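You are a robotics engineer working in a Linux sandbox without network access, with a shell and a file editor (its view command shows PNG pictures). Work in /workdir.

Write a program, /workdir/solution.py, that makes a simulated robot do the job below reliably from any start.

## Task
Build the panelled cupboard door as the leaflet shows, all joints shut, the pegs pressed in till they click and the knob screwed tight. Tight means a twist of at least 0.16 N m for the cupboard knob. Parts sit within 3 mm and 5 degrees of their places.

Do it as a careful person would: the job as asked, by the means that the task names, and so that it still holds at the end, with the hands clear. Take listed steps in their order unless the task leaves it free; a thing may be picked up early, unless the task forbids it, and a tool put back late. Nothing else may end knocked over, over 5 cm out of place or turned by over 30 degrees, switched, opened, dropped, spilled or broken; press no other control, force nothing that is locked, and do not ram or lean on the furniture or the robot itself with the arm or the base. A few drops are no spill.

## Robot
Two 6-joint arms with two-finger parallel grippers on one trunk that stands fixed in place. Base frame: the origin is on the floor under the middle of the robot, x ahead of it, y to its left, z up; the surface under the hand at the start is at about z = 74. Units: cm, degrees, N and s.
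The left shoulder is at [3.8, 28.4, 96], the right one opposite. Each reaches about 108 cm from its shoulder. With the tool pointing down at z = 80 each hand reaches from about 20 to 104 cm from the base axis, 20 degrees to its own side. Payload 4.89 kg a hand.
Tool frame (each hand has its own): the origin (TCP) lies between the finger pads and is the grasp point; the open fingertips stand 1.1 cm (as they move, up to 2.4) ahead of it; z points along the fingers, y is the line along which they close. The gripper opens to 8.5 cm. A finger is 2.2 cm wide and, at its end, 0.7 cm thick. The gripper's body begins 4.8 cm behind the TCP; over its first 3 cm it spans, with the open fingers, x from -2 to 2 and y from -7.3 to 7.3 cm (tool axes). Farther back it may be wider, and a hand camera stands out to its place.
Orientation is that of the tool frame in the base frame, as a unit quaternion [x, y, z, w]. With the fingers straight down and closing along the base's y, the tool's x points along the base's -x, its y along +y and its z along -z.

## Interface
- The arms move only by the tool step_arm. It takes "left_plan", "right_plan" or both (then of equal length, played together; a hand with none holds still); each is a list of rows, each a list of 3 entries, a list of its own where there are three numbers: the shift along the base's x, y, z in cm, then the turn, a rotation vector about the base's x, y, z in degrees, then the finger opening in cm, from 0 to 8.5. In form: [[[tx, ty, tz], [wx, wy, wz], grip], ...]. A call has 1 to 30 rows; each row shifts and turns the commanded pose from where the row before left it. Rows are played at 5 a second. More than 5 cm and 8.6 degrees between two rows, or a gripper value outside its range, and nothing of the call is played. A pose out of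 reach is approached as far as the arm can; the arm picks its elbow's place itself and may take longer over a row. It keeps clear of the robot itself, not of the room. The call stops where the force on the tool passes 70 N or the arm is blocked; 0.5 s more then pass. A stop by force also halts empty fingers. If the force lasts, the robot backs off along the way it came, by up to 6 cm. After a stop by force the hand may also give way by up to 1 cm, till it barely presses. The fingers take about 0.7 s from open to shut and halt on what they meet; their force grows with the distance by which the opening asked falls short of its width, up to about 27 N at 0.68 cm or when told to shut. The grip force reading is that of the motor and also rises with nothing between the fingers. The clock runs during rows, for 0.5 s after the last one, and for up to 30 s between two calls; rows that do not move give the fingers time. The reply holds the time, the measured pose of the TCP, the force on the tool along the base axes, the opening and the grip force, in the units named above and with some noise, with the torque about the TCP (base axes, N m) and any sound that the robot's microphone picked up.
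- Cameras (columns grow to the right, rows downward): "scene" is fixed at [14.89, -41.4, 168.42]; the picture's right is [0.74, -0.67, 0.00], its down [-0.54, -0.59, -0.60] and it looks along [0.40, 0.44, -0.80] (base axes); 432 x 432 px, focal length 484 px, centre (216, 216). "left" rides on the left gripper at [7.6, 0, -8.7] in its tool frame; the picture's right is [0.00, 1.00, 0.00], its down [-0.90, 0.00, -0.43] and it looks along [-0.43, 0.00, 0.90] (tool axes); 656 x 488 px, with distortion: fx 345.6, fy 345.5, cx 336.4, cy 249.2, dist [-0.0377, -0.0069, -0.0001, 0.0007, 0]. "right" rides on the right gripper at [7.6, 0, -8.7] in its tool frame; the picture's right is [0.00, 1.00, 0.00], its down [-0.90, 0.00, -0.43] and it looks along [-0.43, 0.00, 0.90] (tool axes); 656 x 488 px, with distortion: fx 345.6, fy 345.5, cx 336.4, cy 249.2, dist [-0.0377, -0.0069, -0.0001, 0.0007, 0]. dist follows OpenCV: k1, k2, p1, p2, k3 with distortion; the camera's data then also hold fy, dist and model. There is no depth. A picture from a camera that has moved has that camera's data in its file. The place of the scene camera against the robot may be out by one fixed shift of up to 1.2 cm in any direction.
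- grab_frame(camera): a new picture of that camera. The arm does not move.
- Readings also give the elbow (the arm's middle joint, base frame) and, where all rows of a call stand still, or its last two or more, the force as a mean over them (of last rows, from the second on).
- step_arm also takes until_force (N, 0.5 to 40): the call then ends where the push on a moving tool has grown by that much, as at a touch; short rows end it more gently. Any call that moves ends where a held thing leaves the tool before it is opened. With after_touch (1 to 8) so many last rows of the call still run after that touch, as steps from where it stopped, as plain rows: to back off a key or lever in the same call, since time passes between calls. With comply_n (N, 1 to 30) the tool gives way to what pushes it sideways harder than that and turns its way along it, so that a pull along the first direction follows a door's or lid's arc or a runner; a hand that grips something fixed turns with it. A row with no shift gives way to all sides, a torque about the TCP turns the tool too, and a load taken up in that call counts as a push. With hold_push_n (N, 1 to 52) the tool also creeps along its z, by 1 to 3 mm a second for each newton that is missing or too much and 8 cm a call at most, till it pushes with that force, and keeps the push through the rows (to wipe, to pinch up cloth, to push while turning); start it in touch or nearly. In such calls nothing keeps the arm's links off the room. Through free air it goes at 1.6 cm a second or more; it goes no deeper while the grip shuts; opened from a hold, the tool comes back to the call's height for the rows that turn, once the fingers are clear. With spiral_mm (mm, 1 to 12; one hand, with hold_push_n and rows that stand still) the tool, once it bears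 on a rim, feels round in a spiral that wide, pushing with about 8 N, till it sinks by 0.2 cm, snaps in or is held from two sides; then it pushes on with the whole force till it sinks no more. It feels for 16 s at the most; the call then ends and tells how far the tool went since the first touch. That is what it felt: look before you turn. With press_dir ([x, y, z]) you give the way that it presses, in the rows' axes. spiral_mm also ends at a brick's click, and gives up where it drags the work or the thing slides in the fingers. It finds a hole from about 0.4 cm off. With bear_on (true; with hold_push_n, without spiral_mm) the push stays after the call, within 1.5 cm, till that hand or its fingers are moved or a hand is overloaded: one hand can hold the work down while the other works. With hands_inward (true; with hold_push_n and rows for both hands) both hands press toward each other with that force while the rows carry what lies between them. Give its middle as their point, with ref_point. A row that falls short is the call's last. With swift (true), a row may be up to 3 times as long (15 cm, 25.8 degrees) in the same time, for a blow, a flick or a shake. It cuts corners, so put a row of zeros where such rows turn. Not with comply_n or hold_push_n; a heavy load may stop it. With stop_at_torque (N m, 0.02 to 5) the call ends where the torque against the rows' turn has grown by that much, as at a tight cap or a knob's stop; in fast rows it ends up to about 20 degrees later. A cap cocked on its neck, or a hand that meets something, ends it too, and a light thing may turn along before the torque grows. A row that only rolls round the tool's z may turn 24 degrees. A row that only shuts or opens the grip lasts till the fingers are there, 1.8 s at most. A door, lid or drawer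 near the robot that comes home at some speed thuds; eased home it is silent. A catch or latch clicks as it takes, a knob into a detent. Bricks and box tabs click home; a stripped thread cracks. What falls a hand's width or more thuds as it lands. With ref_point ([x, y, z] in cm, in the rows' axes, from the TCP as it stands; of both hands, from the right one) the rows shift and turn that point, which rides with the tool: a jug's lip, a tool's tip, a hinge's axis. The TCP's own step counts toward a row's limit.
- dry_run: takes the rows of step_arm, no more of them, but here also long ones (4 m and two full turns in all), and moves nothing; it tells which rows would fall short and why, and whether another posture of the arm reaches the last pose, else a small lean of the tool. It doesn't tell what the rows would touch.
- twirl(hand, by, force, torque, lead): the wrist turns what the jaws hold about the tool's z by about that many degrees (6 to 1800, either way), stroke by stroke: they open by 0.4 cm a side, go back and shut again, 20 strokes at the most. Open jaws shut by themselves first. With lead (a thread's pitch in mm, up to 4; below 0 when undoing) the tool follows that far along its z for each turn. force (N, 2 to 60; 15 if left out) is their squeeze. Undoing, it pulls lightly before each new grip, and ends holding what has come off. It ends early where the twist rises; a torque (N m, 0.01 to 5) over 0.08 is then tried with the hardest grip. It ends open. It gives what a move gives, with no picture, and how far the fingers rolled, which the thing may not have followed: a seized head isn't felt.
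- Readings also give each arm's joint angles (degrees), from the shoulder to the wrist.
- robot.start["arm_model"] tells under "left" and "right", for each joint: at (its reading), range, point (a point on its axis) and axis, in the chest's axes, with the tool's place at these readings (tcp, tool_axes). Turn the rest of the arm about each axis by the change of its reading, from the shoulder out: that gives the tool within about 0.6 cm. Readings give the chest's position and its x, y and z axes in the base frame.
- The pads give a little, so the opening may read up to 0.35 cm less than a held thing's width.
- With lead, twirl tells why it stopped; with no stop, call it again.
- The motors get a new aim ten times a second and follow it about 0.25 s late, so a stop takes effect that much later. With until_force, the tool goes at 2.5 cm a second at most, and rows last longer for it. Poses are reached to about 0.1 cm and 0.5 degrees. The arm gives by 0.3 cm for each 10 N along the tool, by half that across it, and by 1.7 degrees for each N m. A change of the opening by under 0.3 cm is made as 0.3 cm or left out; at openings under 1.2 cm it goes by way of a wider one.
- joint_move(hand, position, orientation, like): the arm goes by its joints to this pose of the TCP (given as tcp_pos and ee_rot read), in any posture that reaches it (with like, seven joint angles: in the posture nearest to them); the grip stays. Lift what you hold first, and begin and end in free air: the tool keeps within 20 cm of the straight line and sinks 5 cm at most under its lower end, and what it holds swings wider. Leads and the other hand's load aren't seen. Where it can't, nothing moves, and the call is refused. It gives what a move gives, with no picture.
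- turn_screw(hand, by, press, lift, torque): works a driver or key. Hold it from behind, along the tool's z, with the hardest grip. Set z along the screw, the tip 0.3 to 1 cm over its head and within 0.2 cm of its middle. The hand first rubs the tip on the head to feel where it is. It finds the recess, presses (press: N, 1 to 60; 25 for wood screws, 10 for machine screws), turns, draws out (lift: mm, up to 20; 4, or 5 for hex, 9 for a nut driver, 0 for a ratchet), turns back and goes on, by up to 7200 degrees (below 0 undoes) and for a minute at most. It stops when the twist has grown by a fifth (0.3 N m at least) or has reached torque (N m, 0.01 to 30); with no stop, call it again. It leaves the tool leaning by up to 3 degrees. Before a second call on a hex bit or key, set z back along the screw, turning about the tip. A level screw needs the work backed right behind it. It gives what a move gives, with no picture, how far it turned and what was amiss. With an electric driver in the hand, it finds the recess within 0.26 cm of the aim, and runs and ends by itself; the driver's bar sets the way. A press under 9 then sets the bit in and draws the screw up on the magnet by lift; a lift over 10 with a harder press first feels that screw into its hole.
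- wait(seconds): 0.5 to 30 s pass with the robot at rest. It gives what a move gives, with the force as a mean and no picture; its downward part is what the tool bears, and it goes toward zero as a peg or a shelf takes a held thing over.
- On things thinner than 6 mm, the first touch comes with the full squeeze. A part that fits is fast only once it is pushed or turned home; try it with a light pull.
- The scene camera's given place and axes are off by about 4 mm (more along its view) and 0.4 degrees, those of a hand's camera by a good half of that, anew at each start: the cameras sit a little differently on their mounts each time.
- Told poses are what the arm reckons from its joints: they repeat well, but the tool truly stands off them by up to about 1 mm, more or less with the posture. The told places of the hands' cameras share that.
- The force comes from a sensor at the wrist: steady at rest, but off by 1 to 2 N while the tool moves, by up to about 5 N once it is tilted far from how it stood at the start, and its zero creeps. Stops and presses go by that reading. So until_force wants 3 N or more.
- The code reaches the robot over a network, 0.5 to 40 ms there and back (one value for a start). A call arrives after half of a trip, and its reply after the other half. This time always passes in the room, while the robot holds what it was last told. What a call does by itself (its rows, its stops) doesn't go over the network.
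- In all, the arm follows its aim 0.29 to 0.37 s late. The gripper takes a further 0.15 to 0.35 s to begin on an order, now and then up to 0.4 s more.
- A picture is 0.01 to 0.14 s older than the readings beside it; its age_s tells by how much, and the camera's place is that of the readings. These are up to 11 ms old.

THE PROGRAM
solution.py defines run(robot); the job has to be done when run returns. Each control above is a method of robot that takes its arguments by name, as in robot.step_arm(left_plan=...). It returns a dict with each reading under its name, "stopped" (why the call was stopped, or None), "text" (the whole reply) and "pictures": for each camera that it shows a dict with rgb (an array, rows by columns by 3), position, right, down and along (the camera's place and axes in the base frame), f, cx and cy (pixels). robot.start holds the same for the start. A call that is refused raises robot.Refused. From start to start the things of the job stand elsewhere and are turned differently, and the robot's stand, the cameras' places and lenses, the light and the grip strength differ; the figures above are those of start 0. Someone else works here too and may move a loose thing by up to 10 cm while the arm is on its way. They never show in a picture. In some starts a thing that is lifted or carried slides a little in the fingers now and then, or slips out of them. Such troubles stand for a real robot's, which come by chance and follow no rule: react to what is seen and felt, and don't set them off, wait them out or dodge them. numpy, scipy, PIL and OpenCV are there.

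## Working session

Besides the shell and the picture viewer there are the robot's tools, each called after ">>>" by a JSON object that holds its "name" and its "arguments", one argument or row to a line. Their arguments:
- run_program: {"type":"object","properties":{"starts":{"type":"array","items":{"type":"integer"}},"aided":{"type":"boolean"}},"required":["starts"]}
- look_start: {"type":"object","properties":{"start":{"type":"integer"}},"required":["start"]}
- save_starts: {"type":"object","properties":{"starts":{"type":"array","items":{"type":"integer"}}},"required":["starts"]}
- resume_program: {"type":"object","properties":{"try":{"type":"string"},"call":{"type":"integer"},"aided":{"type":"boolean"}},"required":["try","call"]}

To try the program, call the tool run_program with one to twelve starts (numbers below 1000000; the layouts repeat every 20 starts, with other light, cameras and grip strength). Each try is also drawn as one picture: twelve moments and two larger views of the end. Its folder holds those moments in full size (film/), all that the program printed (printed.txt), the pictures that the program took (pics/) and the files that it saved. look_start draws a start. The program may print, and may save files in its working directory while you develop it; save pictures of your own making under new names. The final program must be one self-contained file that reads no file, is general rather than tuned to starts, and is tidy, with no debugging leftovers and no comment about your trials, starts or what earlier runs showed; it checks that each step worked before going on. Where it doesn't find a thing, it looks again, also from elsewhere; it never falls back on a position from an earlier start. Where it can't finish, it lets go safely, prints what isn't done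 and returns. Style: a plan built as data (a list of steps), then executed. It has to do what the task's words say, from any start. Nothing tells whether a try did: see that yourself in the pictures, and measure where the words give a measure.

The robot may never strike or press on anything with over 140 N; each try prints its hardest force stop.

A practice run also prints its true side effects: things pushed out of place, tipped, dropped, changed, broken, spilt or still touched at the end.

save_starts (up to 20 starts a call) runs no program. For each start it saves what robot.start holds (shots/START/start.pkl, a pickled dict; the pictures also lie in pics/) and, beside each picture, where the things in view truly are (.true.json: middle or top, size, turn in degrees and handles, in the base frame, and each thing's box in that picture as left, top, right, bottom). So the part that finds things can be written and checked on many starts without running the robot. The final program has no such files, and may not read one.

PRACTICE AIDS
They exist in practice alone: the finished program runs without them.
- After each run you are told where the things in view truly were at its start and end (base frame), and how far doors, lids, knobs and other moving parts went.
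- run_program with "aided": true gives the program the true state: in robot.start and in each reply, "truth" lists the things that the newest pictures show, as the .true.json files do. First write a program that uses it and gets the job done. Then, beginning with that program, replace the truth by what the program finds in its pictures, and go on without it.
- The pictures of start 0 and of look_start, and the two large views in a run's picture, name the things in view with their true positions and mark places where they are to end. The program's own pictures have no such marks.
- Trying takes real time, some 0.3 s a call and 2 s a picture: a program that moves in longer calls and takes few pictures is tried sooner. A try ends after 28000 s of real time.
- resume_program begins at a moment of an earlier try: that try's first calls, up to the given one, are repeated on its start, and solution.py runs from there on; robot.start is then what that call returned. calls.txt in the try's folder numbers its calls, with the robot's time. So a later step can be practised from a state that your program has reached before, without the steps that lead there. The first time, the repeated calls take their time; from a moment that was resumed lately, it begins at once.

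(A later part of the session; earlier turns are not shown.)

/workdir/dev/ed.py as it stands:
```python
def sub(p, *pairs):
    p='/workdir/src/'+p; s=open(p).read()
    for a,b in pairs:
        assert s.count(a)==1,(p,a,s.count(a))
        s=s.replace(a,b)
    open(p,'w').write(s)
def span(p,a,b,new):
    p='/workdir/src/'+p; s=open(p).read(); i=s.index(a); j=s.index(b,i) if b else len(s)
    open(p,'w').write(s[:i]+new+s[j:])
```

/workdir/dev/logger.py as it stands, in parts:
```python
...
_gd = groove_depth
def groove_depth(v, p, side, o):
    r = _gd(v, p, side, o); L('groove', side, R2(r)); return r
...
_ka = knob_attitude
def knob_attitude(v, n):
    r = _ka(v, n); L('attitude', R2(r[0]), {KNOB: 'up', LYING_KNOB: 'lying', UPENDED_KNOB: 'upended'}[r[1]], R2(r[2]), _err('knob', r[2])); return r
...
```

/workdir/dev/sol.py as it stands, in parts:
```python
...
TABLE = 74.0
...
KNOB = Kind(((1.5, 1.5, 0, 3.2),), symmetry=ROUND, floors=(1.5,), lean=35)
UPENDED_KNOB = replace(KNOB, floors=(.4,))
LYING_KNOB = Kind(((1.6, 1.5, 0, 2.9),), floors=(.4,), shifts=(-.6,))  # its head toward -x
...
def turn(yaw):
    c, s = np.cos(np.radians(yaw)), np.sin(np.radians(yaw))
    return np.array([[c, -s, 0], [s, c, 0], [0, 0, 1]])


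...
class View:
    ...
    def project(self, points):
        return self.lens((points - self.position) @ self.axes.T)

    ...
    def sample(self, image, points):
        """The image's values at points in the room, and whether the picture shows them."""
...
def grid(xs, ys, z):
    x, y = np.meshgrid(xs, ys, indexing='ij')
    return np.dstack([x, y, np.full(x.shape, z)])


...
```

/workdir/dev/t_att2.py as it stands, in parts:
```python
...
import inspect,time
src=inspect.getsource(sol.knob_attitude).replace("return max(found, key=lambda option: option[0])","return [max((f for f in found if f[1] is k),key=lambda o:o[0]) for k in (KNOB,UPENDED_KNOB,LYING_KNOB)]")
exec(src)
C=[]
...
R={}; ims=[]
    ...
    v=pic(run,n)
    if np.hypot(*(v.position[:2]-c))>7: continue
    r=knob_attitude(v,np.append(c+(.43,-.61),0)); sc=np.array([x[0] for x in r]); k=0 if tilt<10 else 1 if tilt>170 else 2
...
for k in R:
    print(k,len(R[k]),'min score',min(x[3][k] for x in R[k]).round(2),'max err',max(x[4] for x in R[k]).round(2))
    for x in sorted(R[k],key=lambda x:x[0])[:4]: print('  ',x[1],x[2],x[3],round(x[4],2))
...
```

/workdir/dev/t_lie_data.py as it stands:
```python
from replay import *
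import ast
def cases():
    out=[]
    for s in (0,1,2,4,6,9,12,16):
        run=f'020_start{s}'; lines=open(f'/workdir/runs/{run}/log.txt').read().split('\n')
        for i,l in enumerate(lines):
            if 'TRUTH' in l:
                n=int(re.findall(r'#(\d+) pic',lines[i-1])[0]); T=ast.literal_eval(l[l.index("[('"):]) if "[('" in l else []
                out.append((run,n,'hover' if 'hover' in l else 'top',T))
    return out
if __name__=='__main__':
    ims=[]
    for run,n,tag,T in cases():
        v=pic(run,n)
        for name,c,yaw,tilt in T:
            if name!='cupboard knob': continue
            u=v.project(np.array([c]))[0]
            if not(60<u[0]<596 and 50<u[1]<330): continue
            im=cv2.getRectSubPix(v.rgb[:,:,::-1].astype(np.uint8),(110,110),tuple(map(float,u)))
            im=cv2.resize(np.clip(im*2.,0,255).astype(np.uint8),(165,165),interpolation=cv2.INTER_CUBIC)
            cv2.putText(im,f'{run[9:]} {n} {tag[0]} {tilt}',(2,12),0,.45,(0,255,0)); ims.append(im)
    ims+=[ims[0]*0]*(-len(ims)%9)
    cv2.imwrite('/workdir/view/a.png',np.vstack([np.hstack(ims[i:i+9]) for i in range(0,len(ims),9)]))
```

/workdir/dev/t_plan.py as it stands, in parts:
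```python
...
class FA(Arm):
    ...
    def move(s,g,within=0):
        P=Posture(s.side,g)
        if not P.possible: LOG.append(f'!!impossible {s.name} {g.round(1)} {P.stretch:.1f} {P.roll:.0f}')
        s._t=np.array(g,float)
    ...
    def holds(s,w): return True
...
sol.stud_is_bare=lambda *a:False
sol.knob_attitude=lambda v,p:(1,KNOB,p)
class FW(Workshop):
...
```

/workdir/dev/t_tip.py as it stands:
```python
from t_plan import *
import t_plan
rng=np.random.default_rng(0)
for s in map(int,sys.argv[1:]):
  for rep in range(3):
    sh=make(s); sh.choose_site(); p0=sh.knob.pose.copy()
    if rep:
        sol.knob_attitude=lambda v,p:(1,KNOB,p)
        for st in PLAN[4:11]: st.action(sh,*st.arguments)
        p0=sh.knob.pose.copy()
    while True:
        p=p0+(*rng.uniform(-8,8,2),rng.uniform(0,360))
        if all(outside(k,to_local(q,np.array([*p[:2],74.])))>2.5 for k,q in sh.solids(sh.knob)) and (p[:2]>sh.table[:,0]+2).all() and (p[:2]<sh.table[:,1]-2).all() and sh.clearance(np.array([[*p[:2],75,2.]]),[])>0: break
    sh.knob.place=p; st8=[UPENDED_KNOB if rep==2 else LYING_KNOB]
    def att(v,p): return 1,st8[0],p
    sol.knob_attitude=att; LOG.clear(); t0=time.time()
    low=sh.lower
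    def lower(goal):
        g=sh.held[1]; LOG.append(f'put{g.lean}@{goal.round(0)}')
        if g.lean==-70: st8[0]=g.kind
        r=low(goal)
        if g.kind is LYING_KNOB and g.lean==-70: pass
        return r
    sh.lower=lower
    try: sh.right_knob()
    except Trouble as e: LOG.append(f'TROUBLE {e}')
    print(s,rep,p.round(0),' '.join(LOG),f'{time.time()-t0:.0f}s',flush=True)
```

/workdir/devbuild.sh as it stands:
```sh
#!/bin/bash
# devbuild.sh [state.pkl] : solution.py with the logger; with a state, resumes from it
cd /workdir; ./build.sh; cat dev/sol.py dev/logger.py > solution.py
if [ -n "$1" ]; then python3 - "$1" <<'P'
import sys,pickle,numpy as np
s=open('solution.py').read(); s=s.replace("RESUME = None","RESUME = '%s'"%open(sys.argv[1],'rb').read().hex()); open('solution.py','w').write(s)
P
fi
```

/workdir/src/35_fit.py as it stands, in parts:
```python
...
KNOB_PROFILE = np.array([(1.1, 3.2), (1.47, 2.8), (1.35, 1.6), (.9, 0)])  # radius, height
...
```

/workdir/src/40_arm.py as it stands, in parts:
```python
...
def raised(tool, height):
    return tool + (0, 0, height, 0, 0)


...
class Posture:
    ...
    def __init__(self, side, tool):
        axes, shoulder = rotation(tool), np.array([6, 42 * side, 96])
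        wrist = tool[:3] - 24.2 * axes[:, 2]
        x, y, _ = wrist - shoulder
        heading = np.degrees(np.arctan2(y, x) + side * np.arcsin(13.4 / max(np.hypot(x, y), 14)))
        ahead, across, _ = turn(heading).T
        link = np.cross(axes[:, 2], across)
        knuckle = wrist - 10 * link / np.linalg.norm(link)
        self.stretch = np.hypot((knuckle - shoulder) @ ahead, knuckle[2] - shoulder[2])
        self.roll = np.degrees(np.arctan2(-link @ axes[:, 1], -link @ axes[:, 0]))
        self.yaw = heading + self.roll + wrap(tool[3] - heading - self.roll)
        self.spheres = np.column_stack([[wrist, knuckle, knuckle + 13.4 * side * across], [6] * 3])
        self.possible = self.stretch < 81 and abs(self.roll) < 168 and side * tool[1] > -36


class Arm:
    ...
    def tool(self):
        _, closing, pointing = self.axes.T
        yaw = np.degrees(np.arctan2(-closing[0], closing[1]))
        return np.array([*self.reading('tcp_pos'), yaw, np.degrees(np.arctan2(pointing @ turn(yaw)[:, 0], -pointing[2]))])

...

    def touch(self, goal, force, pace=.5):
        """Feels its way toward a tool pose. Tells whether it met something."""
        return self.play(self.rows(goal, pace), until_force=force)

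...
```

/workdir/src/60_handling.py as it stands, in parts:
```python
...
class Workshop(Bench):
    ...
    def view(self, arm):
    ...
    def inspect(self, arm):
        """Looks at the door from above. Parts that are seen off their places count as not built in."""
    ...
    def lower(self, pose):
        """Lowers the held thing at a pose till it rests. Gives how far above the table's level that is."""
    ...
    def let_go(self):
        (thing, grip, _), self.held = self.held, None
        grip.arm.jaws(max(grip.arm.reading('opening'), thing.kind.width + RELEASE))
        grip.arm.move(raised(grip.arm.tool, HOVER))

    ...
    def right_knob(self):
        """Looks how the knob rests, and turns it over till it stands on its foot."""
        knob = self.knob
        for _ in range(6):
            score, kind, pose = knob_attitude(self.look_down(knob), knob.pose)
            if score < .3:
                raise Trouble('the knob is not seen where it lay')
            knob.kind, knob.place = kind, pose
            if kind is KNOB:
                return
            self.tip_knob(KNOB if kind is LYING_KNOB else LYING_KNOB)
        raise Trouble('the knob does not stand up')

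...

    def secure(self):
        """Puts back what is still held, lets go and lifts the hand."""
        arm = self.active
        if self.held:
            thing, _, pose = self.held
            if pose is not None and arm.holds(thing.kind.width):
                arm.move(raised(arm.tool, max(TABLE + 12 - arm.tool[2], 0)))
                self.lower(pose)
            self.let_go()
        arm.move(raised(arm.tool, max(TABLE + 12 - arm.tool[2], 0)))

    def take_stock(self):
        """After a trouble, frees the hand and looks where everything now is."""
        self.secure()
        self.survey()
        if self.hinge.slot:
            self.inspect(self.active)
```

View /workdir/view/a.png

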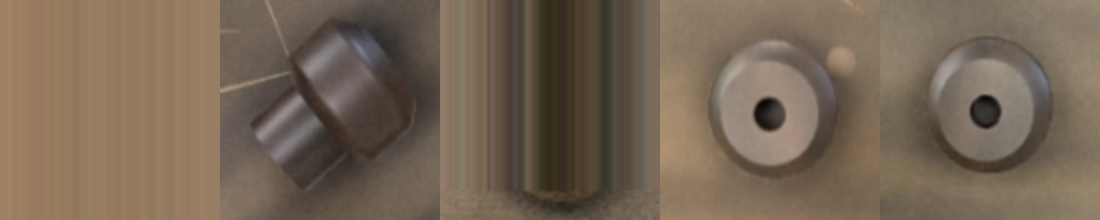

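```bash
cd /workdir/dev && python3 - <<'E'
from ed import *
sub('40_arm.py',("self.possible = self.stretch < 81 and","self.possible = 20 < self.stretch < 81 and"))
span('35_fit.py','def knob_attitude(','def groove_depth(','''def best_trace(view, lines, near, yaws):
    """Where near a place the picture best shows edges along some lines: a score up to 1 and the pose."""
    def change(spots, steps):
        ahead, behind = (view.sample(view.log, spots + way * steps)[0] for way in (1, -1))
        return np.tanh(np.linalg.norm(ahead - behind, axis=-1) / .2)

    points, steps, found = [], [], []
    for a, b in (pair for line in lines for pair in zip(line, line[1:])):
        count = int(np.linalg.norm(b - a) / .3) + 1
        points += [a + (b - a) * (i + .5) / count for i in range(count)]
        steps += [np.cross(b - a, (0, 0, .07)) / np.linalg.norm((b - a)[:2])] * count
    places = grid(*(np.arange(-2, 2, .08) + near[:2, None]), TABLE).reshape(-1, 1, 3)
    for yaw in yaws:
        spots, across = places + points @ turn(yaw).T, steps @ turn(yaw).T
        scores = (change(spots, across) - change(spots, np.cross(across, (0, 0, 1)))).mean(1)
        found.append((scores.max(), np.append(places[scores.argmax(), 0, :2], yaw)))
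    return max(found, key=lambda option: option[0])


def knob_attitude(view, near):
    """How the knob rests, by a picture taken straight above it: its kind, a score up to 1 and its pose."""
    top, head, bore, foot = ([turn(angle)[:, 0] * radius + (0, 0, height) for angle in range(0, 361, 20)]
                             for radius, height in (*KNOB_PROFILE[:2], (.3, 3.2), (1, 3.2)))
    flank = np.array([(1.6, 0, 2), (1.6, 1, 1.5), (.2, 1, 1.5), (0, 1.47, 1.5), (-1.2, 1.47, 1.5), (-1.6, 1.1, 1.5), (-1.6, 0, 2.4)])
    standing = UPENDED_KNOB, *best_trace(view, (bore, foot), near, (0,))
    if standing[1] < .36:
        standing = KNOB, *best_trace(view, (top, head), near, (0,))
    lying = LYING_KNOB, *best_trace(view, (flank, flank * (1, -1, 1)), near, range(0, 360, 8))
    return max(standing, lying, key=lambda option: option[1])


''')
sub('60_handling.py',("score, kind, pose = knob_attitude","kind, score, pose = knob_attitude"))
span('60_handling.py','    def secure(','    def take_stock(','''    def secure(self):
        """Puts back what is still held, or else sets it down on the spot; then lets go and lifts the hand."""
        arm = self.active
        if self.held:
            thing, _, pose = self.held
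            if pose is not None and arm.holds(thing.kind.width):
                try:
                    arm.rise()
                    self.lower(pose)
                except Trouble:
                    arm.touch(raised(arm.tool, TABLE - arm.tool[2]), 5)
            self.let_go()
        arm.rise()

''')
sub('40_arm.py',('''    def touch(self''','''    def rise(self):
        self.move(raised(self.tool, max(TABLE + 12 - self.tool[2], 0)))

    def touch(self'''))
E
sed -i "s/L('attitude', R2(r\[0\]), \(.*\)\[r\[1\]\]/L('attitude', R2(r[1]), \1[r[0]]/" logger.py; sed -i 's/lambda v,p:(1,KNOB,p)/lambda v,p:(KNOB,1,p)/; s/return 1,st8\[0\],p/return st8[0],1,p/' t_plan.py t_tip.py
cd ..; ./build.sh; cd dev; python3 - <<'E'
s=open('t_att2.py').read()
s=s[:s.index('src=inspect')]+'''src=inspect.getsource(sol.knob_attitude); src=src[:src.index("    standing = UPENDED")]+"    return [(a,0,b) for a,b in (best_trace(view,(top,head),near,(0,)),best_trace(view,(bore,foot),near,(0,)),best_trace(view, (flank, flank * (1, -1, 1)), near, range(0, 360, 8)))]"\n'''+s[s.index('exec(src)'):]
s=s.replace("if np.hypot(*(v.position[:2]-c))>7","if np.hypot(*(v.position[:2]-c))>7 or not 40<v.project(np.array([[*c,75.6]]))[0,1]<330").replace("'max err'","'max',np.max([x[3] for x in R[k]],0),'max err'")
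open('t_att2.py','w').write(s)
E
export OMP_NUM_THREADS=1; python3 t_att2.py & cd ..; python3 dev/t_plan.py 0 1 2 3 4 5 6 7 8 9 10 11 12 13 14 15 16 17 18 19 | cut -c1-220; wait
```

```text
2 20 min score 0.32 max [0.3  0.34 0.56] max err 0.51
   06 100 [0.3  0.27 0.33] 0.07
   118 126 [0.2  0.25 0.32] 0.51
   119 107 [0.26 0.34 0.42] 0.06
   00 101 [0.22 0.23 0.34] 0.14
0 25 min score 0.46 max [0.61 0.31 0.33] max err 0.17
   15 72 [0.46 0.22 0.31] 0.06
   17 136 [0.51 0.29 0.33] 0.07
   118 138 [0.49 0.27 0.31] 0.17
   016 72 [0.5  0.27 0.31] 0.12
1 11 min score 0.38 max [0.55 0.59 0.3 ] max err 0.14
   111 113 [0.52 0.5  0.28] 0.04
   10 116 [0.55 0.59 0.3 ] 0.12
   012 86 [0.42 0.48 0.27] 0.12
   17 112 [0.46 0.52 0.3 ] 0.07
0 bx82 u-0.0 | L Lh | L L | groove1 L L | L L | L L | L L | R Rs3.6h | Ll5 L R R R R | !route 0.2 R | | 5s
1 bx87 u4.5 | L <park panel 7> Lh | L L | R <park panel 34> L L | L L | L L | R L | R Ls3.6h | L L L L L L | R | | 5s
2 bx72 u-2.4 | Lh | L <park dark rail 3> L L | R <park knob 20> L R | L L | R R | L L | R Rs3.6h | R R R R R R | R | | 6s
3 bx82 u4.2 | Lh | L <park end rail 5> L L | R <park panel 10> R R | L L | L L | R R | R Rs3.6h | Rl10 R R R R R | R | | 5s
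4 bx82 u-2.2 | Lh | L <park dark rail 4> L L | L <park panel 44> Ls-2 L | L L | L L | L L | R Rs3.6h | L L R R R R | R | | 5s
5 bx73 u0.0 | L <park panel 43> Lh | L L | L R | L L | R R | L R | R Rs-3.6h | R R R R R R | R | | 5s
6 bx82 u-2.9 | Lh | L L | R <park panel 16> L L | L <park knob 20> L L | L L | L L | R Rs3.6h | Ll5 L R R R R | L | | 6s
7 bx87 u2.9 | Lh | L L | R <park knob 16> L R | L L | R L | L L | R Rs3.6h | Ll15 Rl10 R R R R | R | | 6s
8 bx78 u-0.0 | L Lh | L L | L R | L L | R L | R <park knob 10> L L | R Rs3.6h | Rl5 R R R R R | R | | 6s
9 bx87 u-0.0 | Lh | L L | R <park panel 13> R <park knob 23> L L | L L | L L | L L | R Rs3.6h | Ll10 Ll5 R R R R | R | | 6s
10 bx77 u0.0 | L <park panel 37> L Lh | Ls-3.6 L | L R | L L | L L | L L | Rs-2 Rs3.6h | Rl5 R R R R R | R | | 5s
11 bx78 u-0.2 | Lh | L L | L R | R <park knob 26> L R | R R | L R | R Rs-3.6h | R R R R R R | L | | 5s
12 bx92 u1.4 | Ll15s3.6h | L <park panel 30> L L | R <park knob 15> L R | L L | L L | R R | R Rs3.6h | Ll15 Rl15 Rl5 Rl5 R R | R | | 6s
13 bx83 u-2.5 | Rh | L <park dark rail 8> L L | R <park panel 6> R <park knob 19> R R | R R | R R | L R | R Rs-3.6h | Rl5 R R R R R | R | | 5s
14 bx82 u1.1 | L <park end rail 22> R <park knob 31> R Rh | L L | R <park panel 11> L R | L L | L L | R R | R Rs3.6h | Rl5 R R R R R | R | | 6s
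15 bx87 u-1.5 | L Lh | L L | L R | L L | L L | L L | R Rs3.6h | Ll15 Rl10 R R R R | !route 0.8 Rl-35 <relay knob 35> R | | 7s
16 bx87 u-2.2 | R <park panel 33> Rs-2h | L L | R <park knob stile 18> L R | L L | L L | R R | R Rs3.6h | Rl15 Rl5 R R R R | R | | 6s
17 bx82 u-1.6 | Lh | L L | R <park panel 15> L R | L L | L L | L L | R Rs3.6h | Rl10 R R R R R | R | | 5s
18 bx77 u-0.0 | L Lh | L L | L R | L L | L L | L L | R Rs3.6h | Rl5 R R R R R | R | | 5s
19 bx93 u0.1 | R <park end rail 37> Rl15s-2h | L <park dark rail 23> L Ls-2 | Ls-2 <park panel 58> R R | L R | L L | L R | R Rs-3.6h | Rl15 Rl5 R R R R | Rl-30 <relay knob 32> R | | 7s
```

```bash
cd /workdir && sed -i 's/(.3, 3.2), (1, 3.2)))/(.3, 3.2), (.95, 3.2)))/' src/35_fit.py && ./devbuild.sh && cd dev && OMP_NUM_THREADS=1 python3 t_att2.py | grep score
```

```text
2 20 min score 0.32 max [0.3  0.32 0.56] max err 0.51
0 25 min score 0.46 max [0.61 0.23 0.33] max err 0.17
1 11 min score 0.38 max [0.55 0.66 0.3 ] max err 0.17
```

>>> {"name": "run_program", "arguments": {
  "starts": [40,41,42,43,52,55,56,58,44,48,45,53],
  "aided": true
}}

```text
start 40: the program ran to its end; ended at 1083 s after 523 calls; force stops 0; side effects: none; picture: runs/022_start40/film.png
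truly, at the start (base frame, cm): hinge stile middle [66.2, 3.6, 75.3], turned -44.0 degrees; knob stile middle [77.8, -35.7, 75.9], turned 172.0 degrees; end rail middle [53.2, 44.4, 75.3], turned -160.0 degrees; dark middle rail middle [68.7, 46.3, 75.3], turned 14.0 degrees; end rail middle [60.1, 26.5, 75.3], turned 104.0 degrees; raised panel middle [82.0, 42.6, 75.3], turned -178.0 degrees; raised panel middle [57.3, -20.9, 75.3], turned -111.0 degrees; joint peg middle [71.5, -14.1, 76.9], turned -99.0 degrees; joint peg middle [70.9, -17.7, 76.9], turned -99.0 degrees; joint peg middle [70.3, -21.2, 76.9], turned -99.0 degrees; joint peg middle [75.0, -14.7, 76.9], turned -99.0 degrees; joint peg middle [74.5, -18.3, 76.9], turned -99.0 degrees; joint peg middle [73.9, -21.8, 76.9], turned -99.0 degrees; cupboard knob middle [91.9, -24.3, 75.6], turned -133.0 degrees; joint peg block middle [72.7, -18.0, 75.0], turned -99.0 degrees; door leaflet middle [93.7, 2.4, 87.3], turned -93.0 degrees
truly, at the end (base frame, cm): hinge stile middle [79.5, 7.6, 75.3], turned -90.0 degrees; knob stile middle [63.1, 7.5, 75.9], turned 90.0 degrees; end rail middle [71.3, -5.0, 75.3], turned -90.0 degrees; dark middle rail middle [71.3, 7.5, 75.3], turned -90.0 degrees; end rail middle [71.3, 20.0, 75.3], turned 90.0 degrees; raised panel middle [71.4, 1.2, 75.3], turned 90.0 degrees; raised panel middle [71.3, 13.7, 75.3], turned -90.0 degrees; joint peg middle [78.8, 20.1, 76.5], turned -90.0 degrees; joint peg middle [78.8, 7.6, 76.5], turned -48.0 degrees; joint peg middle [78.8, -4.9, 76.5], turned -49.0 degrees
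hinge stile: stopped in row 6 (left hand): the held thing left the tool; the commanded pose is now the measured one
right rail: stopped in row 4 (left hand): the held thing left the tool; the commanded pose is now the measured one
right rail: stopped in row 4 (left hand): the held thing left the tool; the commanded pose is now the measured one
The door is built.

start 41: the program ran to its end; ended at 1027 s after 497 calls; force stops 0; side effects: none; picture: runs/022_start41/film.png
truly, at the start (base frame, cm): hinge stile middle [82.0, 13.3, 75.3], turned -97.0 degrees; knob stile middle [84.2, -28.6, 75.9], turned 9.0 degrees; end rail middle [63.7, 32.1, 75.3], turned -135.0 degrees; dark middle rail middle [60.4, 52.5, 75.3], turned 171.0 degrees; end rail middle [77.8, 56.7, 75.3], turned -128.0 degrees; raised panel middle [80.8, 40.8, 75.3], turned 175.0 degrees; raised panel middle [66.5, 13.9, 75.3], turned 52.0 degrees; joint peg middle [64.3, -3.8, 76.9], turned -68.0 degrees; joint peg middle [65.7, -7.1, 76.9], turned -68.0 degrees; joint peg middle [67.1, -10.4, 76.9], turned -68.0 degrees; joint peg middle [67.7, -2.4, 76.9], turned -68.0 degrees; joint peg middle [69.0, -5.7, 76.9], turned -68.0 degrees; joint peg middle [70.4, -9.1, 76.9], turned -68.0 degrees; cupboard knob middle [62.1, -22.6, 75.6], turned 146.0 degrees; joint peg block middle [67.4, -6.4, 75.0], turned -68.0 degrees
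truly, at the end (base frame, cm): hinge stile middle [84.5, 15.7, 75.3], turned -90.0 degrees; knob stile middle [68.1, 15.8, 75.9], turned 90.0 degrees; end rail middle [76.3, 28.2, 75.3], turned 90.0 degrees; dark middle rail middle [76.3, 15.7, 75.3], turned 90.0 degrees; end rail middle [76.3, 3.2, 75.3], turned -90.0 degrees; raised panel middle [76.4, 22.1, 75.3], turned 90.0 degrees; raised panel middle [76.4, 9.6, 75.3], turned 90.0 degrees; joint peg middle [68.8, 28.3, 76.5], turned -30.0 degrees; joint peg middle [68.8, 15.8, 76.5], turned -46.0 degrees; joint peg middle [68.8, 3.3, 76.5], turned -45.0 degrees; joint peg middle [83.8, 28.2, 76.5], turned -45.0 degrees; joint peg middle [83.8, 15.7, 76.5], turned -60.0 degrees; joint peg middle [83.8, 3.2, 76.5], turned -76.0 degrees; cupboard knob middle [67.9, 9.5, 78.3], turned -177.0 degrees
The door is built.

start 42: the program ran to its end; ended at 1062 s after 490 calls; force stops 0; side effects: none; picture: runs/022_start42/film.png
truly, at the start (base frame, cm): hinge stile middle [68.0, -0.1, 75.3], turned -91.0 degrees; knob stile middle [57.0, -43.2, 75.9], turned -178.0 degrees; end rail middle [53.5, 2.8, 75.3], turned 144.0 degrees; dark middle rail middle [46.0, 22.6, 75.3], turned 33.0 degrees; end rail middle [48.7, 43.6, 75.3], turned -104.0 degrees; raised panel middle [80.0, 38.8, 75.3], turned -68.0 degrees; raised panel middle [49.2, -24.0, 75.3], turned -81.0 degrees; joint peg middle [69.0, -22.3, 76.9], turned -113.0 degrees; joint peg middle [67.5, -25.6, 76.9], turned -113.0 degrees; joint peg middle [66.1, -28.9, 76.9], turned -113.0 degrees; joint peg middle [72.3, -23.7, 76.9], turned -113.0 degrees; joint peg middle [70.9, -27.0, 76.9], turned -113.0 degrees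; joint peg middle [69.4, -30.3, 76.9], turned -113.0 degrees; cupboard knob middle [46.2, -9.6, 75.6], turned 9.0 degrees; door leaflet middle [84.6, 3.1, 87.3], turned -90.0 degrees; joint peg block middle [69.2, -26.3, 75.0], turned -113.0 degrees
truly, at the end (base frame, cm): hinge stile middle [69.5, -0.1, 75.3], turned -90.0 degrees; knob stile middle [53.1, -0.1, 75.9], turned 90.0 degrees; end rail middle [61.3, 12.4, 75.3], turned 90.0 degrees; dark middle rail middle [61.3, -0.1, 75.3], turned 90.0 degrees; end rail middle [61.3, -12.6, 75.3], turned -90.0 degrees; raised panel middle [61.4, -6.2, 75.3], turned -90.0 degrees; raised panel middle [61.3, 6.2, 75.3], turned -90.0 degrees; joint peg middle [68.8, 12.4, 76.5], turned -58.0 degrees; joint peg middle [68.8, -12.6, 76.5], turned -75.0 degrees; joint peg middle [53.8, -0.1, 76.5], turned -90.0 degrees; joint peg middle [68.8, -0.1, 76.5], turned -119.0 degrees; joint peg middle [53.8, 12.4, 76.5], turned -104.0 degrees; joint peg middle [53.8, -12.6, 76.5], turned -89.0 degrees; cupboard knob middle [52.9, -6.4, 78.3], turned 9.0 degrees; joint peg block middle [69.2, -26.3, 75.0], turned -113.0 degrees
left rail: the fingers shut to 0.0 cm, which is not the dark rail
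The door is built.

start 43: the program ran to its end; ended at 764 s after 473 calls; force stops 0; side effects: none; picture: runs/022_start43/film.png
truly, at the start (base frame, cm): hinge stile middle [77.5, 1.4, 75.3], turned -91.0 degrees; knob stile middle [72.1, -40.8, 75.9], turned 178.0 degrees; end rail middle [57.6, 21.6, 75.3], turned -116.0 degrees; dark middle rail middle [64.7, 36.9, 75.3], turned -100.0 degrees; end rail middle [63.5, 3.8, 75.3], turned 139.0 degrees; raised panel middle [74.4, 23.8, 75.3], turned 90.0 degrees; raised panel middle [64.3, -16.3, 75.3], turned -175.0 degrees; joint peg middle [76.2, -25.1, 76.9], turned -88.0 degrees; joint peg middle [76.3, -28.7, 76.9], turned -88.0 degrees; joint peg middle [76.5, -32.3, 76.9], turned -88.0 degrees; joint peg middle [79.8, -25.0, 76.9], turned -88.0 degrees; joint peg middle [79.9, -28.6, 76.9], turned -88.0 degrees; joint peg middle [80.1, -32.2, 76.9], turned -88.0 degrees; cupboard knob middle [50.8, -26.6, 75.6], turned -130.0 degrees; joint peg block middle [78.1, -28.7, 75.0], turned -88.0 degrees; door leaflet middle [93.9, -3.0, 87.3], turned -90.0 degrees
truly, at the end (base frame, cm): hinge stile middle [79.5, 1.4, 75.3], turned -90.0 degrees; knob stile middle [63.1, 1.4, 75.9], turned 90.0 degrees; end rail middle [71.3, -11.1, 75.3], turned -90.0 degrees; dark middle rail middle [71.3, 1.4, 75.3], turned -90.0 degrees; end rail middle [71.3, 13.9, 75.3], turned 90.0 degrees; raised panel middle [71.4, 7.7, 75.3], turned 90.0 degrees; raised panel middle [71.4, -5.0, 75.3], turned 90.0 degrees; joint peg middle [76.2, -25.1, 76.9], turned -88.0 degrees; joint peg middle [76.3, -28.7, 76.9], turned -88.0 degrees; joint peg middle [76.5, -32.3, 76.9], turned -88.0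 degrees; joint peg middle [79.1, -17.2, 74.5], turned 177.0 degrees; joint peg middle [79.9, -28.6, 76.9], turned -88.0 degrees; joint peg middle [80.1, -32.2, 76.9], turned -88.0 degrees; cupboard knob middle [50.8, -26.6, 75.6], turned -130.0 degrees
right panel: the fingers met something on their way down to the panel
left peg of the hinge stile set: stopped in row 6 (right hand): the held thing left the tool; the commanded pose is now the measur
left peg of the hinge stile set: the fingers shut to 0.0 cm, which is not the peg
left peg of the hinge stile set: the fingers shut to 0.0 cm, which is not the peg
left peg of the hinge stile set: the fingers shut to 0.0 cm, which is not the peg
left peg of the hinge stile set: the fingers shut to 0.0 cm, which is not the peg
left peg of the hinge stile set: the fingers shut to 0.0 cm, which is not the peg
Not done: left peg of the hinge stile set, left peg of the hinge stile pressed, middle peg of the hinge stile set, middle peg of t

start 52: the program ran to its end; ended at 1020 s after 575 calls; force stops 0; side effects: none; picture: runs/022_start52/film.png
truly, at the start (base frame, cm): hinge stile middle [88.6, 2.9, 75.3], turned -93.0 degrees; knob stile middle [79.7, -37.5, 75.9], turned -173.0 degrees; end rail middle [63.2, 1.4, 75.3], turned 4.0 degrees; dark middle rail middle [66.8, 29.5, 75.3], turned -69.0 degrees; end rail middle [92.1, 39.1, 75.3], turned -115.0 degrees; raised panel middle [72.9, 11.6, 75.3], turned -176.0 degrees; raised panel middle [66.5, -23.8, 75.3], turned -173.0 degrees; joint peg middle [82.0, -17.3, 76.9], turned -105.0 degrees; joint peg middle [81.1, -20.8, 76.9], turned -105.0 degrees; joint peg middle [80.2, -24.3, 76.9], turned -105.0 degrees; joint peg middle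 [85.5, -18.2, 76.9], turned -105.0 degrees; joint peg middle [84.6, -21.7, 76.9], turned -105.0 degrees; joint peg middle [83.7, -25.2, 76.9], turned -105.0 degrees; cupboard knob middle [76.0, -4.5, 75.6], turned 108.0 degrees; joint peg block middle [82.8, -21.2, 75.0], turned -105.0 degrees
truly, at the end (base frame, cm): hinge stile middle [89.5, 2.7, 75.3], turned -90.0 degrees; knob stile middle [73.0, 2.9, 75.9], turned 90.0 degrees; end rail middle [81.3, 15.3, 75.3], turned 89.0 degrees; dark middle rail middle [81.2, 2.8, 75.3], turned -91.0 degrees; end rail middle [81.3, -9.7, 75.3], turned -91.0 degrees; raised panel middle [81.4, -3.4, 75.3], turned -90.0 degrees; raised panel middle [81.4, 9.1, 75.3], turned -90.0 degrees; joint peg middle [88.8, 15.2, 76.5], turned -59.0 degrees; joint peg middle [81.1, -20.8, 76.9], turned -105.0 degrees; joint peg middle [91.1, -4.8, 77.1], turned -71.0 degrees; cupboard knob middle [75.8, -19.5, 75.6], turned 93.0 degrees
left panel: the fingers met something on their way down to the panel
middle peg of the hinge stile set: stopped in row 4 (right hand): the held thing left the tool; the commanded pose is now the meas
middle peg of the hinge stile pressed: the peg does not click
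middle peg of the hinge stile pressed: the peg does not click
middle peg of the hinge stile pressed: the peg does not click
middle peg of the hinge stile pressed: the peg does not click
middle peg of the hinge stile pressed: the peg does not click
middle peg of the hinge stile pressed: the peg does not click
Not done: middle peg of the hinge stile pressed, right peg of the hinge stile set, right peg of the hinge stile pressed, left peg

start 55: the program ran to its end; ended at 1073 s after 484 calls; force stops 0; side effects: none; picture: runs/022_start55/film.png
truly, at the start (base frame, cm): hinge stile middle [80.8, 5.5, 75.3], turned 86.0 degrees; knob stile middle [74.3, -35.0, 75.9], turned 9.0 degrees; end rail middle [64.5, -3.4, 75.3], turned -135.0 degrees; dark middle rail middle [70.0, 35.8, 75.3], turned -93.0 degrees; end rail middle [64.9, 16.1, 75.3], turned 166.0 degrees; raised panel middle [74.1, 47.6, 75.3], turned 66.0 degrees; raised panel middle [63.1, -18.1, 75.3], turned 86.0 degrees; joint peg middle [82.4, -17.4, 76.9], turned -91.0 degrees; joint peg middle [82.3, -21.0, 76.9], turned -91.0 degrees; joint peg middle [82.3, -24.6, 76.9], turned -91.0 degrees; joint peg middle [86.0, -17.5, 76.9], turned -91.0 degrees; joint peg middle [85.9, -21.1, 76.9], turned -91.0 degrees; joint peg middle [85.9, -24.7, 76.9], turned -91.0 degrees; cupboard knob middle [102.9, -20.2, 75.6], turned 165.0 degrees; joint peg block middle [84.1, -21.0, 75.0], turned -91.0 degrees; door leaflet middle [98.9, 7.0, 87.3], turned -90.0 degrees
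truly, at the end (base frame, cm): hinge stile middle [84.5, 5.3, 75.3], turned -90.0 degrees; knob stile middle [68.1, 5.4, 75.9], turned 90.0 degrees; end rail middle [76.3, -7.2, 75.3], turned -90.0 degrees; dark middle rail middle [76.3, 5.3, 75.3], turned -90.0 degrees; end rail middle [76.3, 17.8, 75.3], turned 90.0 degrees; raised panel middle [76.4, -0.8, 75.3], turned 90.0 degrees; raised panel middle [76.3, 11.7, 75.3], turned 90.0 degrees; joint peg middle [83.8, 17.8, 76.5], turned -59.0 degrees; joint peg middle [83.8, -7.2, 76.5], turned -75.0 degrees; joint peg middle [68.8, 5.4, 76.5], turned -60.0 degrees; joint peg middle [68.8, -7.1, 76.5], turned -75.0 degrees; cupboard knob middle [67.9, -0.9, 78.3], turned -35.0 degrees
The door is built.

start 56: the program ran to its end; ended at 1059 s after 506 calls; force stops 0; side effects: none; picture: runs/022_start56/film.png
truly, at the start (base frame, cm): hinge stile middle [83.1, -0.2, 75.3], turned -93.0 degrees; knob stile middle [69.6, -24.6, 75.9], turned 86.0 degrees; end rail middle [64.2, 16.2, 75.3], turned 45.0 degrees; dark middle rail middle [64.6, 31.5, 75.3], turned -107.0 degrees; end rail middle [62.3, 43.3, 75.3], turned -103.0 degrees; raised panel middle [83.1, 34.1, 75.3], turned 7.0 degrees; raised panel middle [70.3, -0.1, 75.3], turned -72.0 degrees; joint peg middle [80.8, -26.7, 76.9], turned -69.0 degrees; joint peg middle [82.1, -30.0, 76.9], turned -69.0 degrees; joint peg middle [83.4, -33.4, 76.9], turned -69.0 degrees; joint peg middle [84.2, -25.4, 76.9], turned -69.0 degrees; joint peg middle [85.4, -28.7, 76.9], turned -69.0 degrees; joint peg middle [86.7, -32.1, 76.9], turned -69.0 degrees; cupboard knob middle [62.2, -20.4, 75.6], turned 131.0 degrees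; joint peg block middle [83.8, -29.4, 75.0], turned -69.0 degrees
truly, at the end (base frame, cm): hinge stile middle [84.5, 0.2, 75.3], turned -90.0 degrees; knob stile middle [68.1, 0.3, 75.9], turned 90.0 degrees; end rail middle [76.3, 12.7, 75.3], turned 90.0 degrees; dark middle rail middle [76.3, 0.2, 75.3], turned -90.0 degrees; end rail middle [76.3, -12.3, 75.3], turned -90.0 degrees; raised panel middle [76.4, 6.5, 75.3], turned 90.0 degrees; raised panel middle [76.4, -6.0, 75.3], turned -90.0 degrees; joint peg middle [83.8, 0.2, 76.5], turned -18.0 degrees; joint peg middle [68.8, 12.8, 76.5], turned 0.0 degrees; joint peg middle [83.8, 12.7, 76.5], turned -60.0 degrees; joint peg middle [83.8, -12.3, 76.5], turned -75.0 degrees; joint peg middle [68.8, -12.2, 76.5], turned -45.0 degrees; cupboard knob middle [67.9, -6.0, 78.3], turned 141.0 degrees
hinge stile: stopped in row 4 (right hand): the held thing left the tool; the commanded pose is now the measured one
left panel: stopped in row 5 (left hand): the held thing left the tool; the commanded pose is now the measured one
The door is built.

start 58: the program ran to its end; ended at 929 s after 437 calls; force stops 0; side effects: none; picture: runs/022_start58/film.png
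truly, at the start (base frame, cm): hinge stile middle [56.5, -0.2, 75.3], turned -125.0 degrees; knob stile middle [67.8, -42.3, 75.9], turned 176.0 degrees; end rail middle [61.6, 21.1, 75.3], turned 106.0 degrees; dark middle rail middle [46.9, 29.9, 75.3], turned 169.0 degrees; end rail middle [55.7, 46.3, 75.3], turned -80.0 degrees; raised panel middle [77.8, 36.1, 75.3], turned 128.0 degrees; raised panel middle [53.1, -28.4, 75.3], turned 31.0 degrees; joint peg middle [73.1, -25.0, 76.9], turned -125.0 degrees; joint peg middle [71.0, -28.0, 76.9], turned -125.0 degrees; joint peg middle [68.9, -30.9, 76.9], turned -125.0 degrees; joint peg middle [76.0, -27.1, 76.9], turned -125.0 degrees; joint peg middle [73.9, -30.1, 76.9], turned -125.0 degrees; joint peg middle [71.8, -33.0, 76.9], turned -125.0 degrees; cupboard knob middle [83.3, -29.4, 75.6], turned -149.0 degrees; joint peg block middle [72.4, -29.0, 75.0], turned -125.0 degrees; door leaflet middle [88.9, 2.0, 87.3], turned -90.0 degrees
truly, at the end (base frame, cm): hinge stile middle [74.5, 2.1, 75.3], turned -90.0 degrees; knob stile middle [58.1, 2.2, 75.9], turned 90.0 degrees; end rail middle [66.3, 14.6, 75.3], turned 90.0 degrees; dark middle rail middle [66.3, 2.1, 75.3], turned 90.0 degrees; end rail middle [66.3, -10.4, 75.3], turned -90.0 degrees; raised panel middle [66.4, -4.1, 75.3], turned 90.0 degrees; raised panel middle [66.3, 8.3, 75.3], turned 90.0 degrees; joint peg middle [73.8, 14.6, 76.5], turned -59.0 degrees; joint peg middle [73.8, -10.4, 76.5], turned -120.0 degrees; joint peg middle [73.8, 2.1, 76.5], turned -120.0 degrees; joint peg middle [58.8, 2.2, 76.5], turned -119.0 degrees; joint peg middle [58.8, -10.3, 76.5], turned -106.0 degrees; cupboard knob middle [57.9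, -4.1, 78.3], turned -125.0 degrees; joint peg block middle [72.5, -28.9, 75.0], turned -125.0 degrees
The door is built.

start 44: the program ran to its end; ended at 974 s after 474 calls; force stops 0; side effects: none; picture: runs/022_start44/film.png
truly, at the start (base frame, cm): hinge stile middle [77.8, 9.7, 75.3], turned -91.0 degrees; knob stile middle [71.5, -27.9, 75.9], turned 10.0 degrees; end rail middle [62.5, 15.1, 75.3], turned 71.0 degrees; dark middle rail middle [70.4, 30.6, 75.3], turned 4.0 degrees; end rail middle [59.8, 53.5, 75.3], turned -122.0 degrees; raised panel middle [82.0, 47.5, 75.3], turned -97.0 degrees; raised panel middle [64.4, -1.9, 75.3], turned 78.0 degrees; joint peg middle [68.6, -12.4, 76.9], turned -86.0 degrees; joint peg middle [68.9, -16.0, 76.9], turned -86.0 degrees; joint peg middle [69.2, -19.5, 76.9], turned -86.0 degrees; joint peg middle [72.2, -12.1, 76.9], turned -86.0 degrees; joint peg middle [72.5, -15.7, 76.9], turned -86.0 degrees; joint peg middle [72.7, -19.3, 76.9], turned -86.0 degrees; cupboard knob middle [53.6, -17.3, 75.6], turned 33.0 degrees; joint peg block middle [70.7, -15.8, 75.0], turned -86.0 degrees; door leaflet middle [94.5, 12.3, 87.3], turned -89.0 degrees
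truly, at the end (base frame, cm): hinge stile middle [79.5, 9.5, 75.3], turned -90.0 degrees; knob stile middle [63.1, 9.5, 75.9], turned 90.0 degrees; end rail middle [71.3, 22.0, 75.3], turned 90.0 degrees; dark middle rail middle [71.3, 9.5, 75.3], turned 90.0 degrees; end rail middle [71.3, -3.0, 75.3], turned -90.0 degrees; raised panel middle [71.3, 3.3, 75.3], turned -90.0 degrees; raised panel middle [71.4, 15.8, 75.3], turned 91.0 degrees; joint peg middle [78.8, 9.5, 76.5], turned -45.0 degrees; joint peg middle [63.8, 22.0, 76.5], turned -105.0 degrees; joint peg middle [63.8, 9.5, 76.5], turned -63.0 degrees; joint peg middle [78.8, 22.0, 76.5], turned -44.0 degrees; joint peg middle [78.8, -3.0, 76.5], turned -72.0 degrees; joint peg middle [63.8, -3.0, 76.5], turned -60.0 degrees; cupboard knob middle [62.9, 3.2, 78.3], turned 52.0 degrees
right rail: the fingers met something on their way down to the panel
The door is built.

start 48: the program ran to its end; ended at 1032 s after 465 calls; force stops 0; side effects: none; picture: runs/022_start48/film.png
truly, at the start (base frame, cm): hinge stile middle [58.6, 3.3, 75.3], turned -178.0 degrees; knob stile middle [59.6, -42.1, 75.9], turned 175.0 degrees; end rail middle [55.0, 17.6, 75.3], turned -143.0 degrees; dark middle rail middle [55.1, 30.7, 75.3], turned 85.0 degrees; end rail middle [58.8, 45.9, 75.3], turned 116.0 degrees; raised panel middle [82.2, 35.0, 75.3], turned -45.0 degrees; raised panel middle [54.0, -28.6, 75.3], turned 88.0 degrees; joint peg middle [71.9, -22.4, 76.9], turned -115.0 degrees; joint peg middle [70.4, -25.7, 76.9], turned -115.0 degrees; joint peg middle [68.9, -29.0, 76.9], turned -115.0 degrees; joint peg middle [75.2, -23.9, 76.9], turned -115.0 degrees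; joint peg middle [73.7, -27.2, 76.9], turned -115.0 degrees; joint peg middle [72.2, -30.5, 76.9], turned -115.0 degrees; cupboard knob middle [49.8, -11.0, 75.6], turned -148.0 degrees; door leaflet middle [88.9, 2.0, 87.3], turned -90.0 degrees; joint peg block middle [72.0, -26.4, 75.0], turned -115.0 degrees
truly, at the end (base frame, cm): hinge stile middle [74.5, 2.3, 75.3], turned -90.0 degrees; knob stile middle [58.1, 2.4, 75.9], turned 90.0 degrees; end rail middle [66.3, 14.9, 75.3], turned 90.0 degrees; dark middle rail middle [66.3, 2.4, 75.3], turned 90.0 degrees; end rail middle [66.3, -10.1, 75.3], turned -90.0 degrees; raised panel middle [66.3, -3.9, 75.3], turned -90.0 degrees; raised panel middle [66.3, 8.7, 75.3], turned 90.0 degrees; joint peg middle [73.8, 14.8, 76.5], turned -60.0 degrees; joint peg middle [73.8, -10.2, 76.5], turned -75.0 degrees; joint peg middle [73.8, 2.3, 76.5], turned -121.0 degrees; joint peg middle [58.8, 14.9, 76.5], turned -119.0 degrees; joint peg middle [58.8, -10.1, 76.5], turned -105.0 degrees; joint peg block middle [72.0, -26.4, 75.0], turned -115.0 degrees
The door is built.

start 45: the program ran to its end; ended at 981 s after 453 calls; force stops 0; side effects: none; picture: runs/022_start45/film.png
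truly, at the start (base frame, cm): hinge stile middle [69.4, -3.0, 75.3], turned -90.0 degrees; knob stile middle [62.3, -44.6, 75.9], turned -174.0 degrees; end rail middle [50.8, 10.2, 75.3], turned 52.0 degrees; dark middle rail middle [55.9, 30.0, 75.3], turned -89.0 degrees; end rail middle [49.7, 38.8, 75.3], turned 74.0 degrees; raised panel middle [54.9, -8.6, 75.3], turned 57.0 degrees; raised panel middle [47.0, -27.6, 75.3], turned 166.0 degrees; joint peg middle [57.3, -29.4, 76.9], turned -55.0 degrees; joint peg middle [59.4, -32.3, 76.9], turned -55.0 degrees; joint peg middle [61.4, -35.3, 76.9], turned -55.0 degrees; joint peg middle [60.3, -27.3, 76.9], turned -55.0 degrees; joint peg middle [62.4, -30.3, 76.9], turned -55.0 degrees; joint peg middle [64.4, -33.2, 76.9], turned -55.0 degrees; cupboard knob middle [75.6, -28.5, 75.6], turned -130.0 degrees; joint peg block middle [60.9, -31.3, 75.0], turned -55.0 degrees; door leaflet middle [83.9, -3.0, 87.3], turned -90.0 degrees
truly, at the end (base frame, cm): hinge stile middle [69.5, -2.8, 75.3], turned -90.0 degrees; knob stile middle [53.1, -2.8, 75.9], turned 90.0 degrees; end rail middle [61.3, 9.7, 75.3], turned 90.0 degrees; dark middle rail middle [61.3, -2.8, 75.3], turned -90.0 degrees; end rail middle [61.3, -15.3, 75.3], turned -90.0 degrees; raised panel middle [61.3, -9.0, 75.3], turned 90.0 degrees; raised panel middle [61.3, 3.5, 75.3], turned 90.0 degrees; joint peg middle [68.8, -15.3, 76.5], turned -15.0 degrees; joint peg middle [53.8, 9.7, 76.5], turned 0.0 degrees; joint peg middle [53.8, -15.3, 76.5], turned -30.0 degrees; cupboard knob middle [52.9, -9.0, 78.3], turned -163.0 degrees; joint peg block middle [60.9, -31.3, 75.0], turned -55.0 degrees
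The door is built.

start 53: the program ran to its end; ended at 1022 s after 485 calls; force stops 0; side effects: none; picture: runs/022_start53/film.png
truly, at the start (base frame, cm): hinge stile middle [79.0, -5.4, 75.3], turned -88.0 degrees; knob stile middle [85.0, -43.7, 75.9], turned 169.0 degrees; end rail middle [67.3, 27.3, 75.3], turned -46.0 degrees; dark middle rail middle [69.1, 8.5, 75.3], turned -180.0 degrees; end rail middle [52.5, 29.0, 75.3], turned 11.0 degrees; raised panel middle [84.7, 32.0, 75.3], turned 140.0 degrees; raised panel middle [56.7, -26.0, 75.3], turned -85.0 degrees; joint peg middle [75.9, -27.4, 76.9], turned -94.0 degrees; joint peg middle [75.6, -31.0, 76.9], turned -94.0 degrees; joint peg middle [75.4, -34.6, 76.9], turned -94.0 degrees; joint peg middle [79.5, -27.6, 76.9], turned -94.0 degrees; joint peg middle [79.2, -31.2, 76.9], turned -94.0 degrees; joint peg middle [79.0, -34.8, 76.9], turned -94.0 degrees; cupboard knob middle [59.2, -12.7, 75.6], turned 164.0 degrees; joint peg block middle [77.4, -31.1, 75.0], turned -94.0 degrees
truly, at the end (base frame, cm): hinge stile middle [79.5, -5.9, 75.3], turned -90.0 degrees; knob stile middle [63.1, -6.0, 75.9], turned 90.0 degrees; end rail middle [71.3, 6.6, 75.3], turned 90.0 degrees; dark middle rail middle [71.3, -5.9, 75.3], turned -90.0 degrees; end rail middle [71.3, -18.4, 75.3], turned -90.0 degrees; raised panel middle [71.4, -12.0, 75.3], turned 90.0 degrees; raised panel middle [71.4, 0.4, 75.3], turned -90.0 degrees; joint peg middle [78.8, 6.6, 76.5], turned -60.0 degrees; joint peg middle [63.8, 6.5, 76.5], turned -120.0 degrees; joint peg middle [78.8, -5.9, 76.5], turned -135.0 degrees; joint peg middle [78.8, -18.4, 76.5], turned -76.0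 degrees; joint peg middle [63.8, -18.5, 76.5], turned -75.0 degrees; cupboard knob middle [62.9, -12.2, 78.3], turned 164.0 degrees
middle rail: the fingers met something on their way down to the dark rail
The door is built.
```

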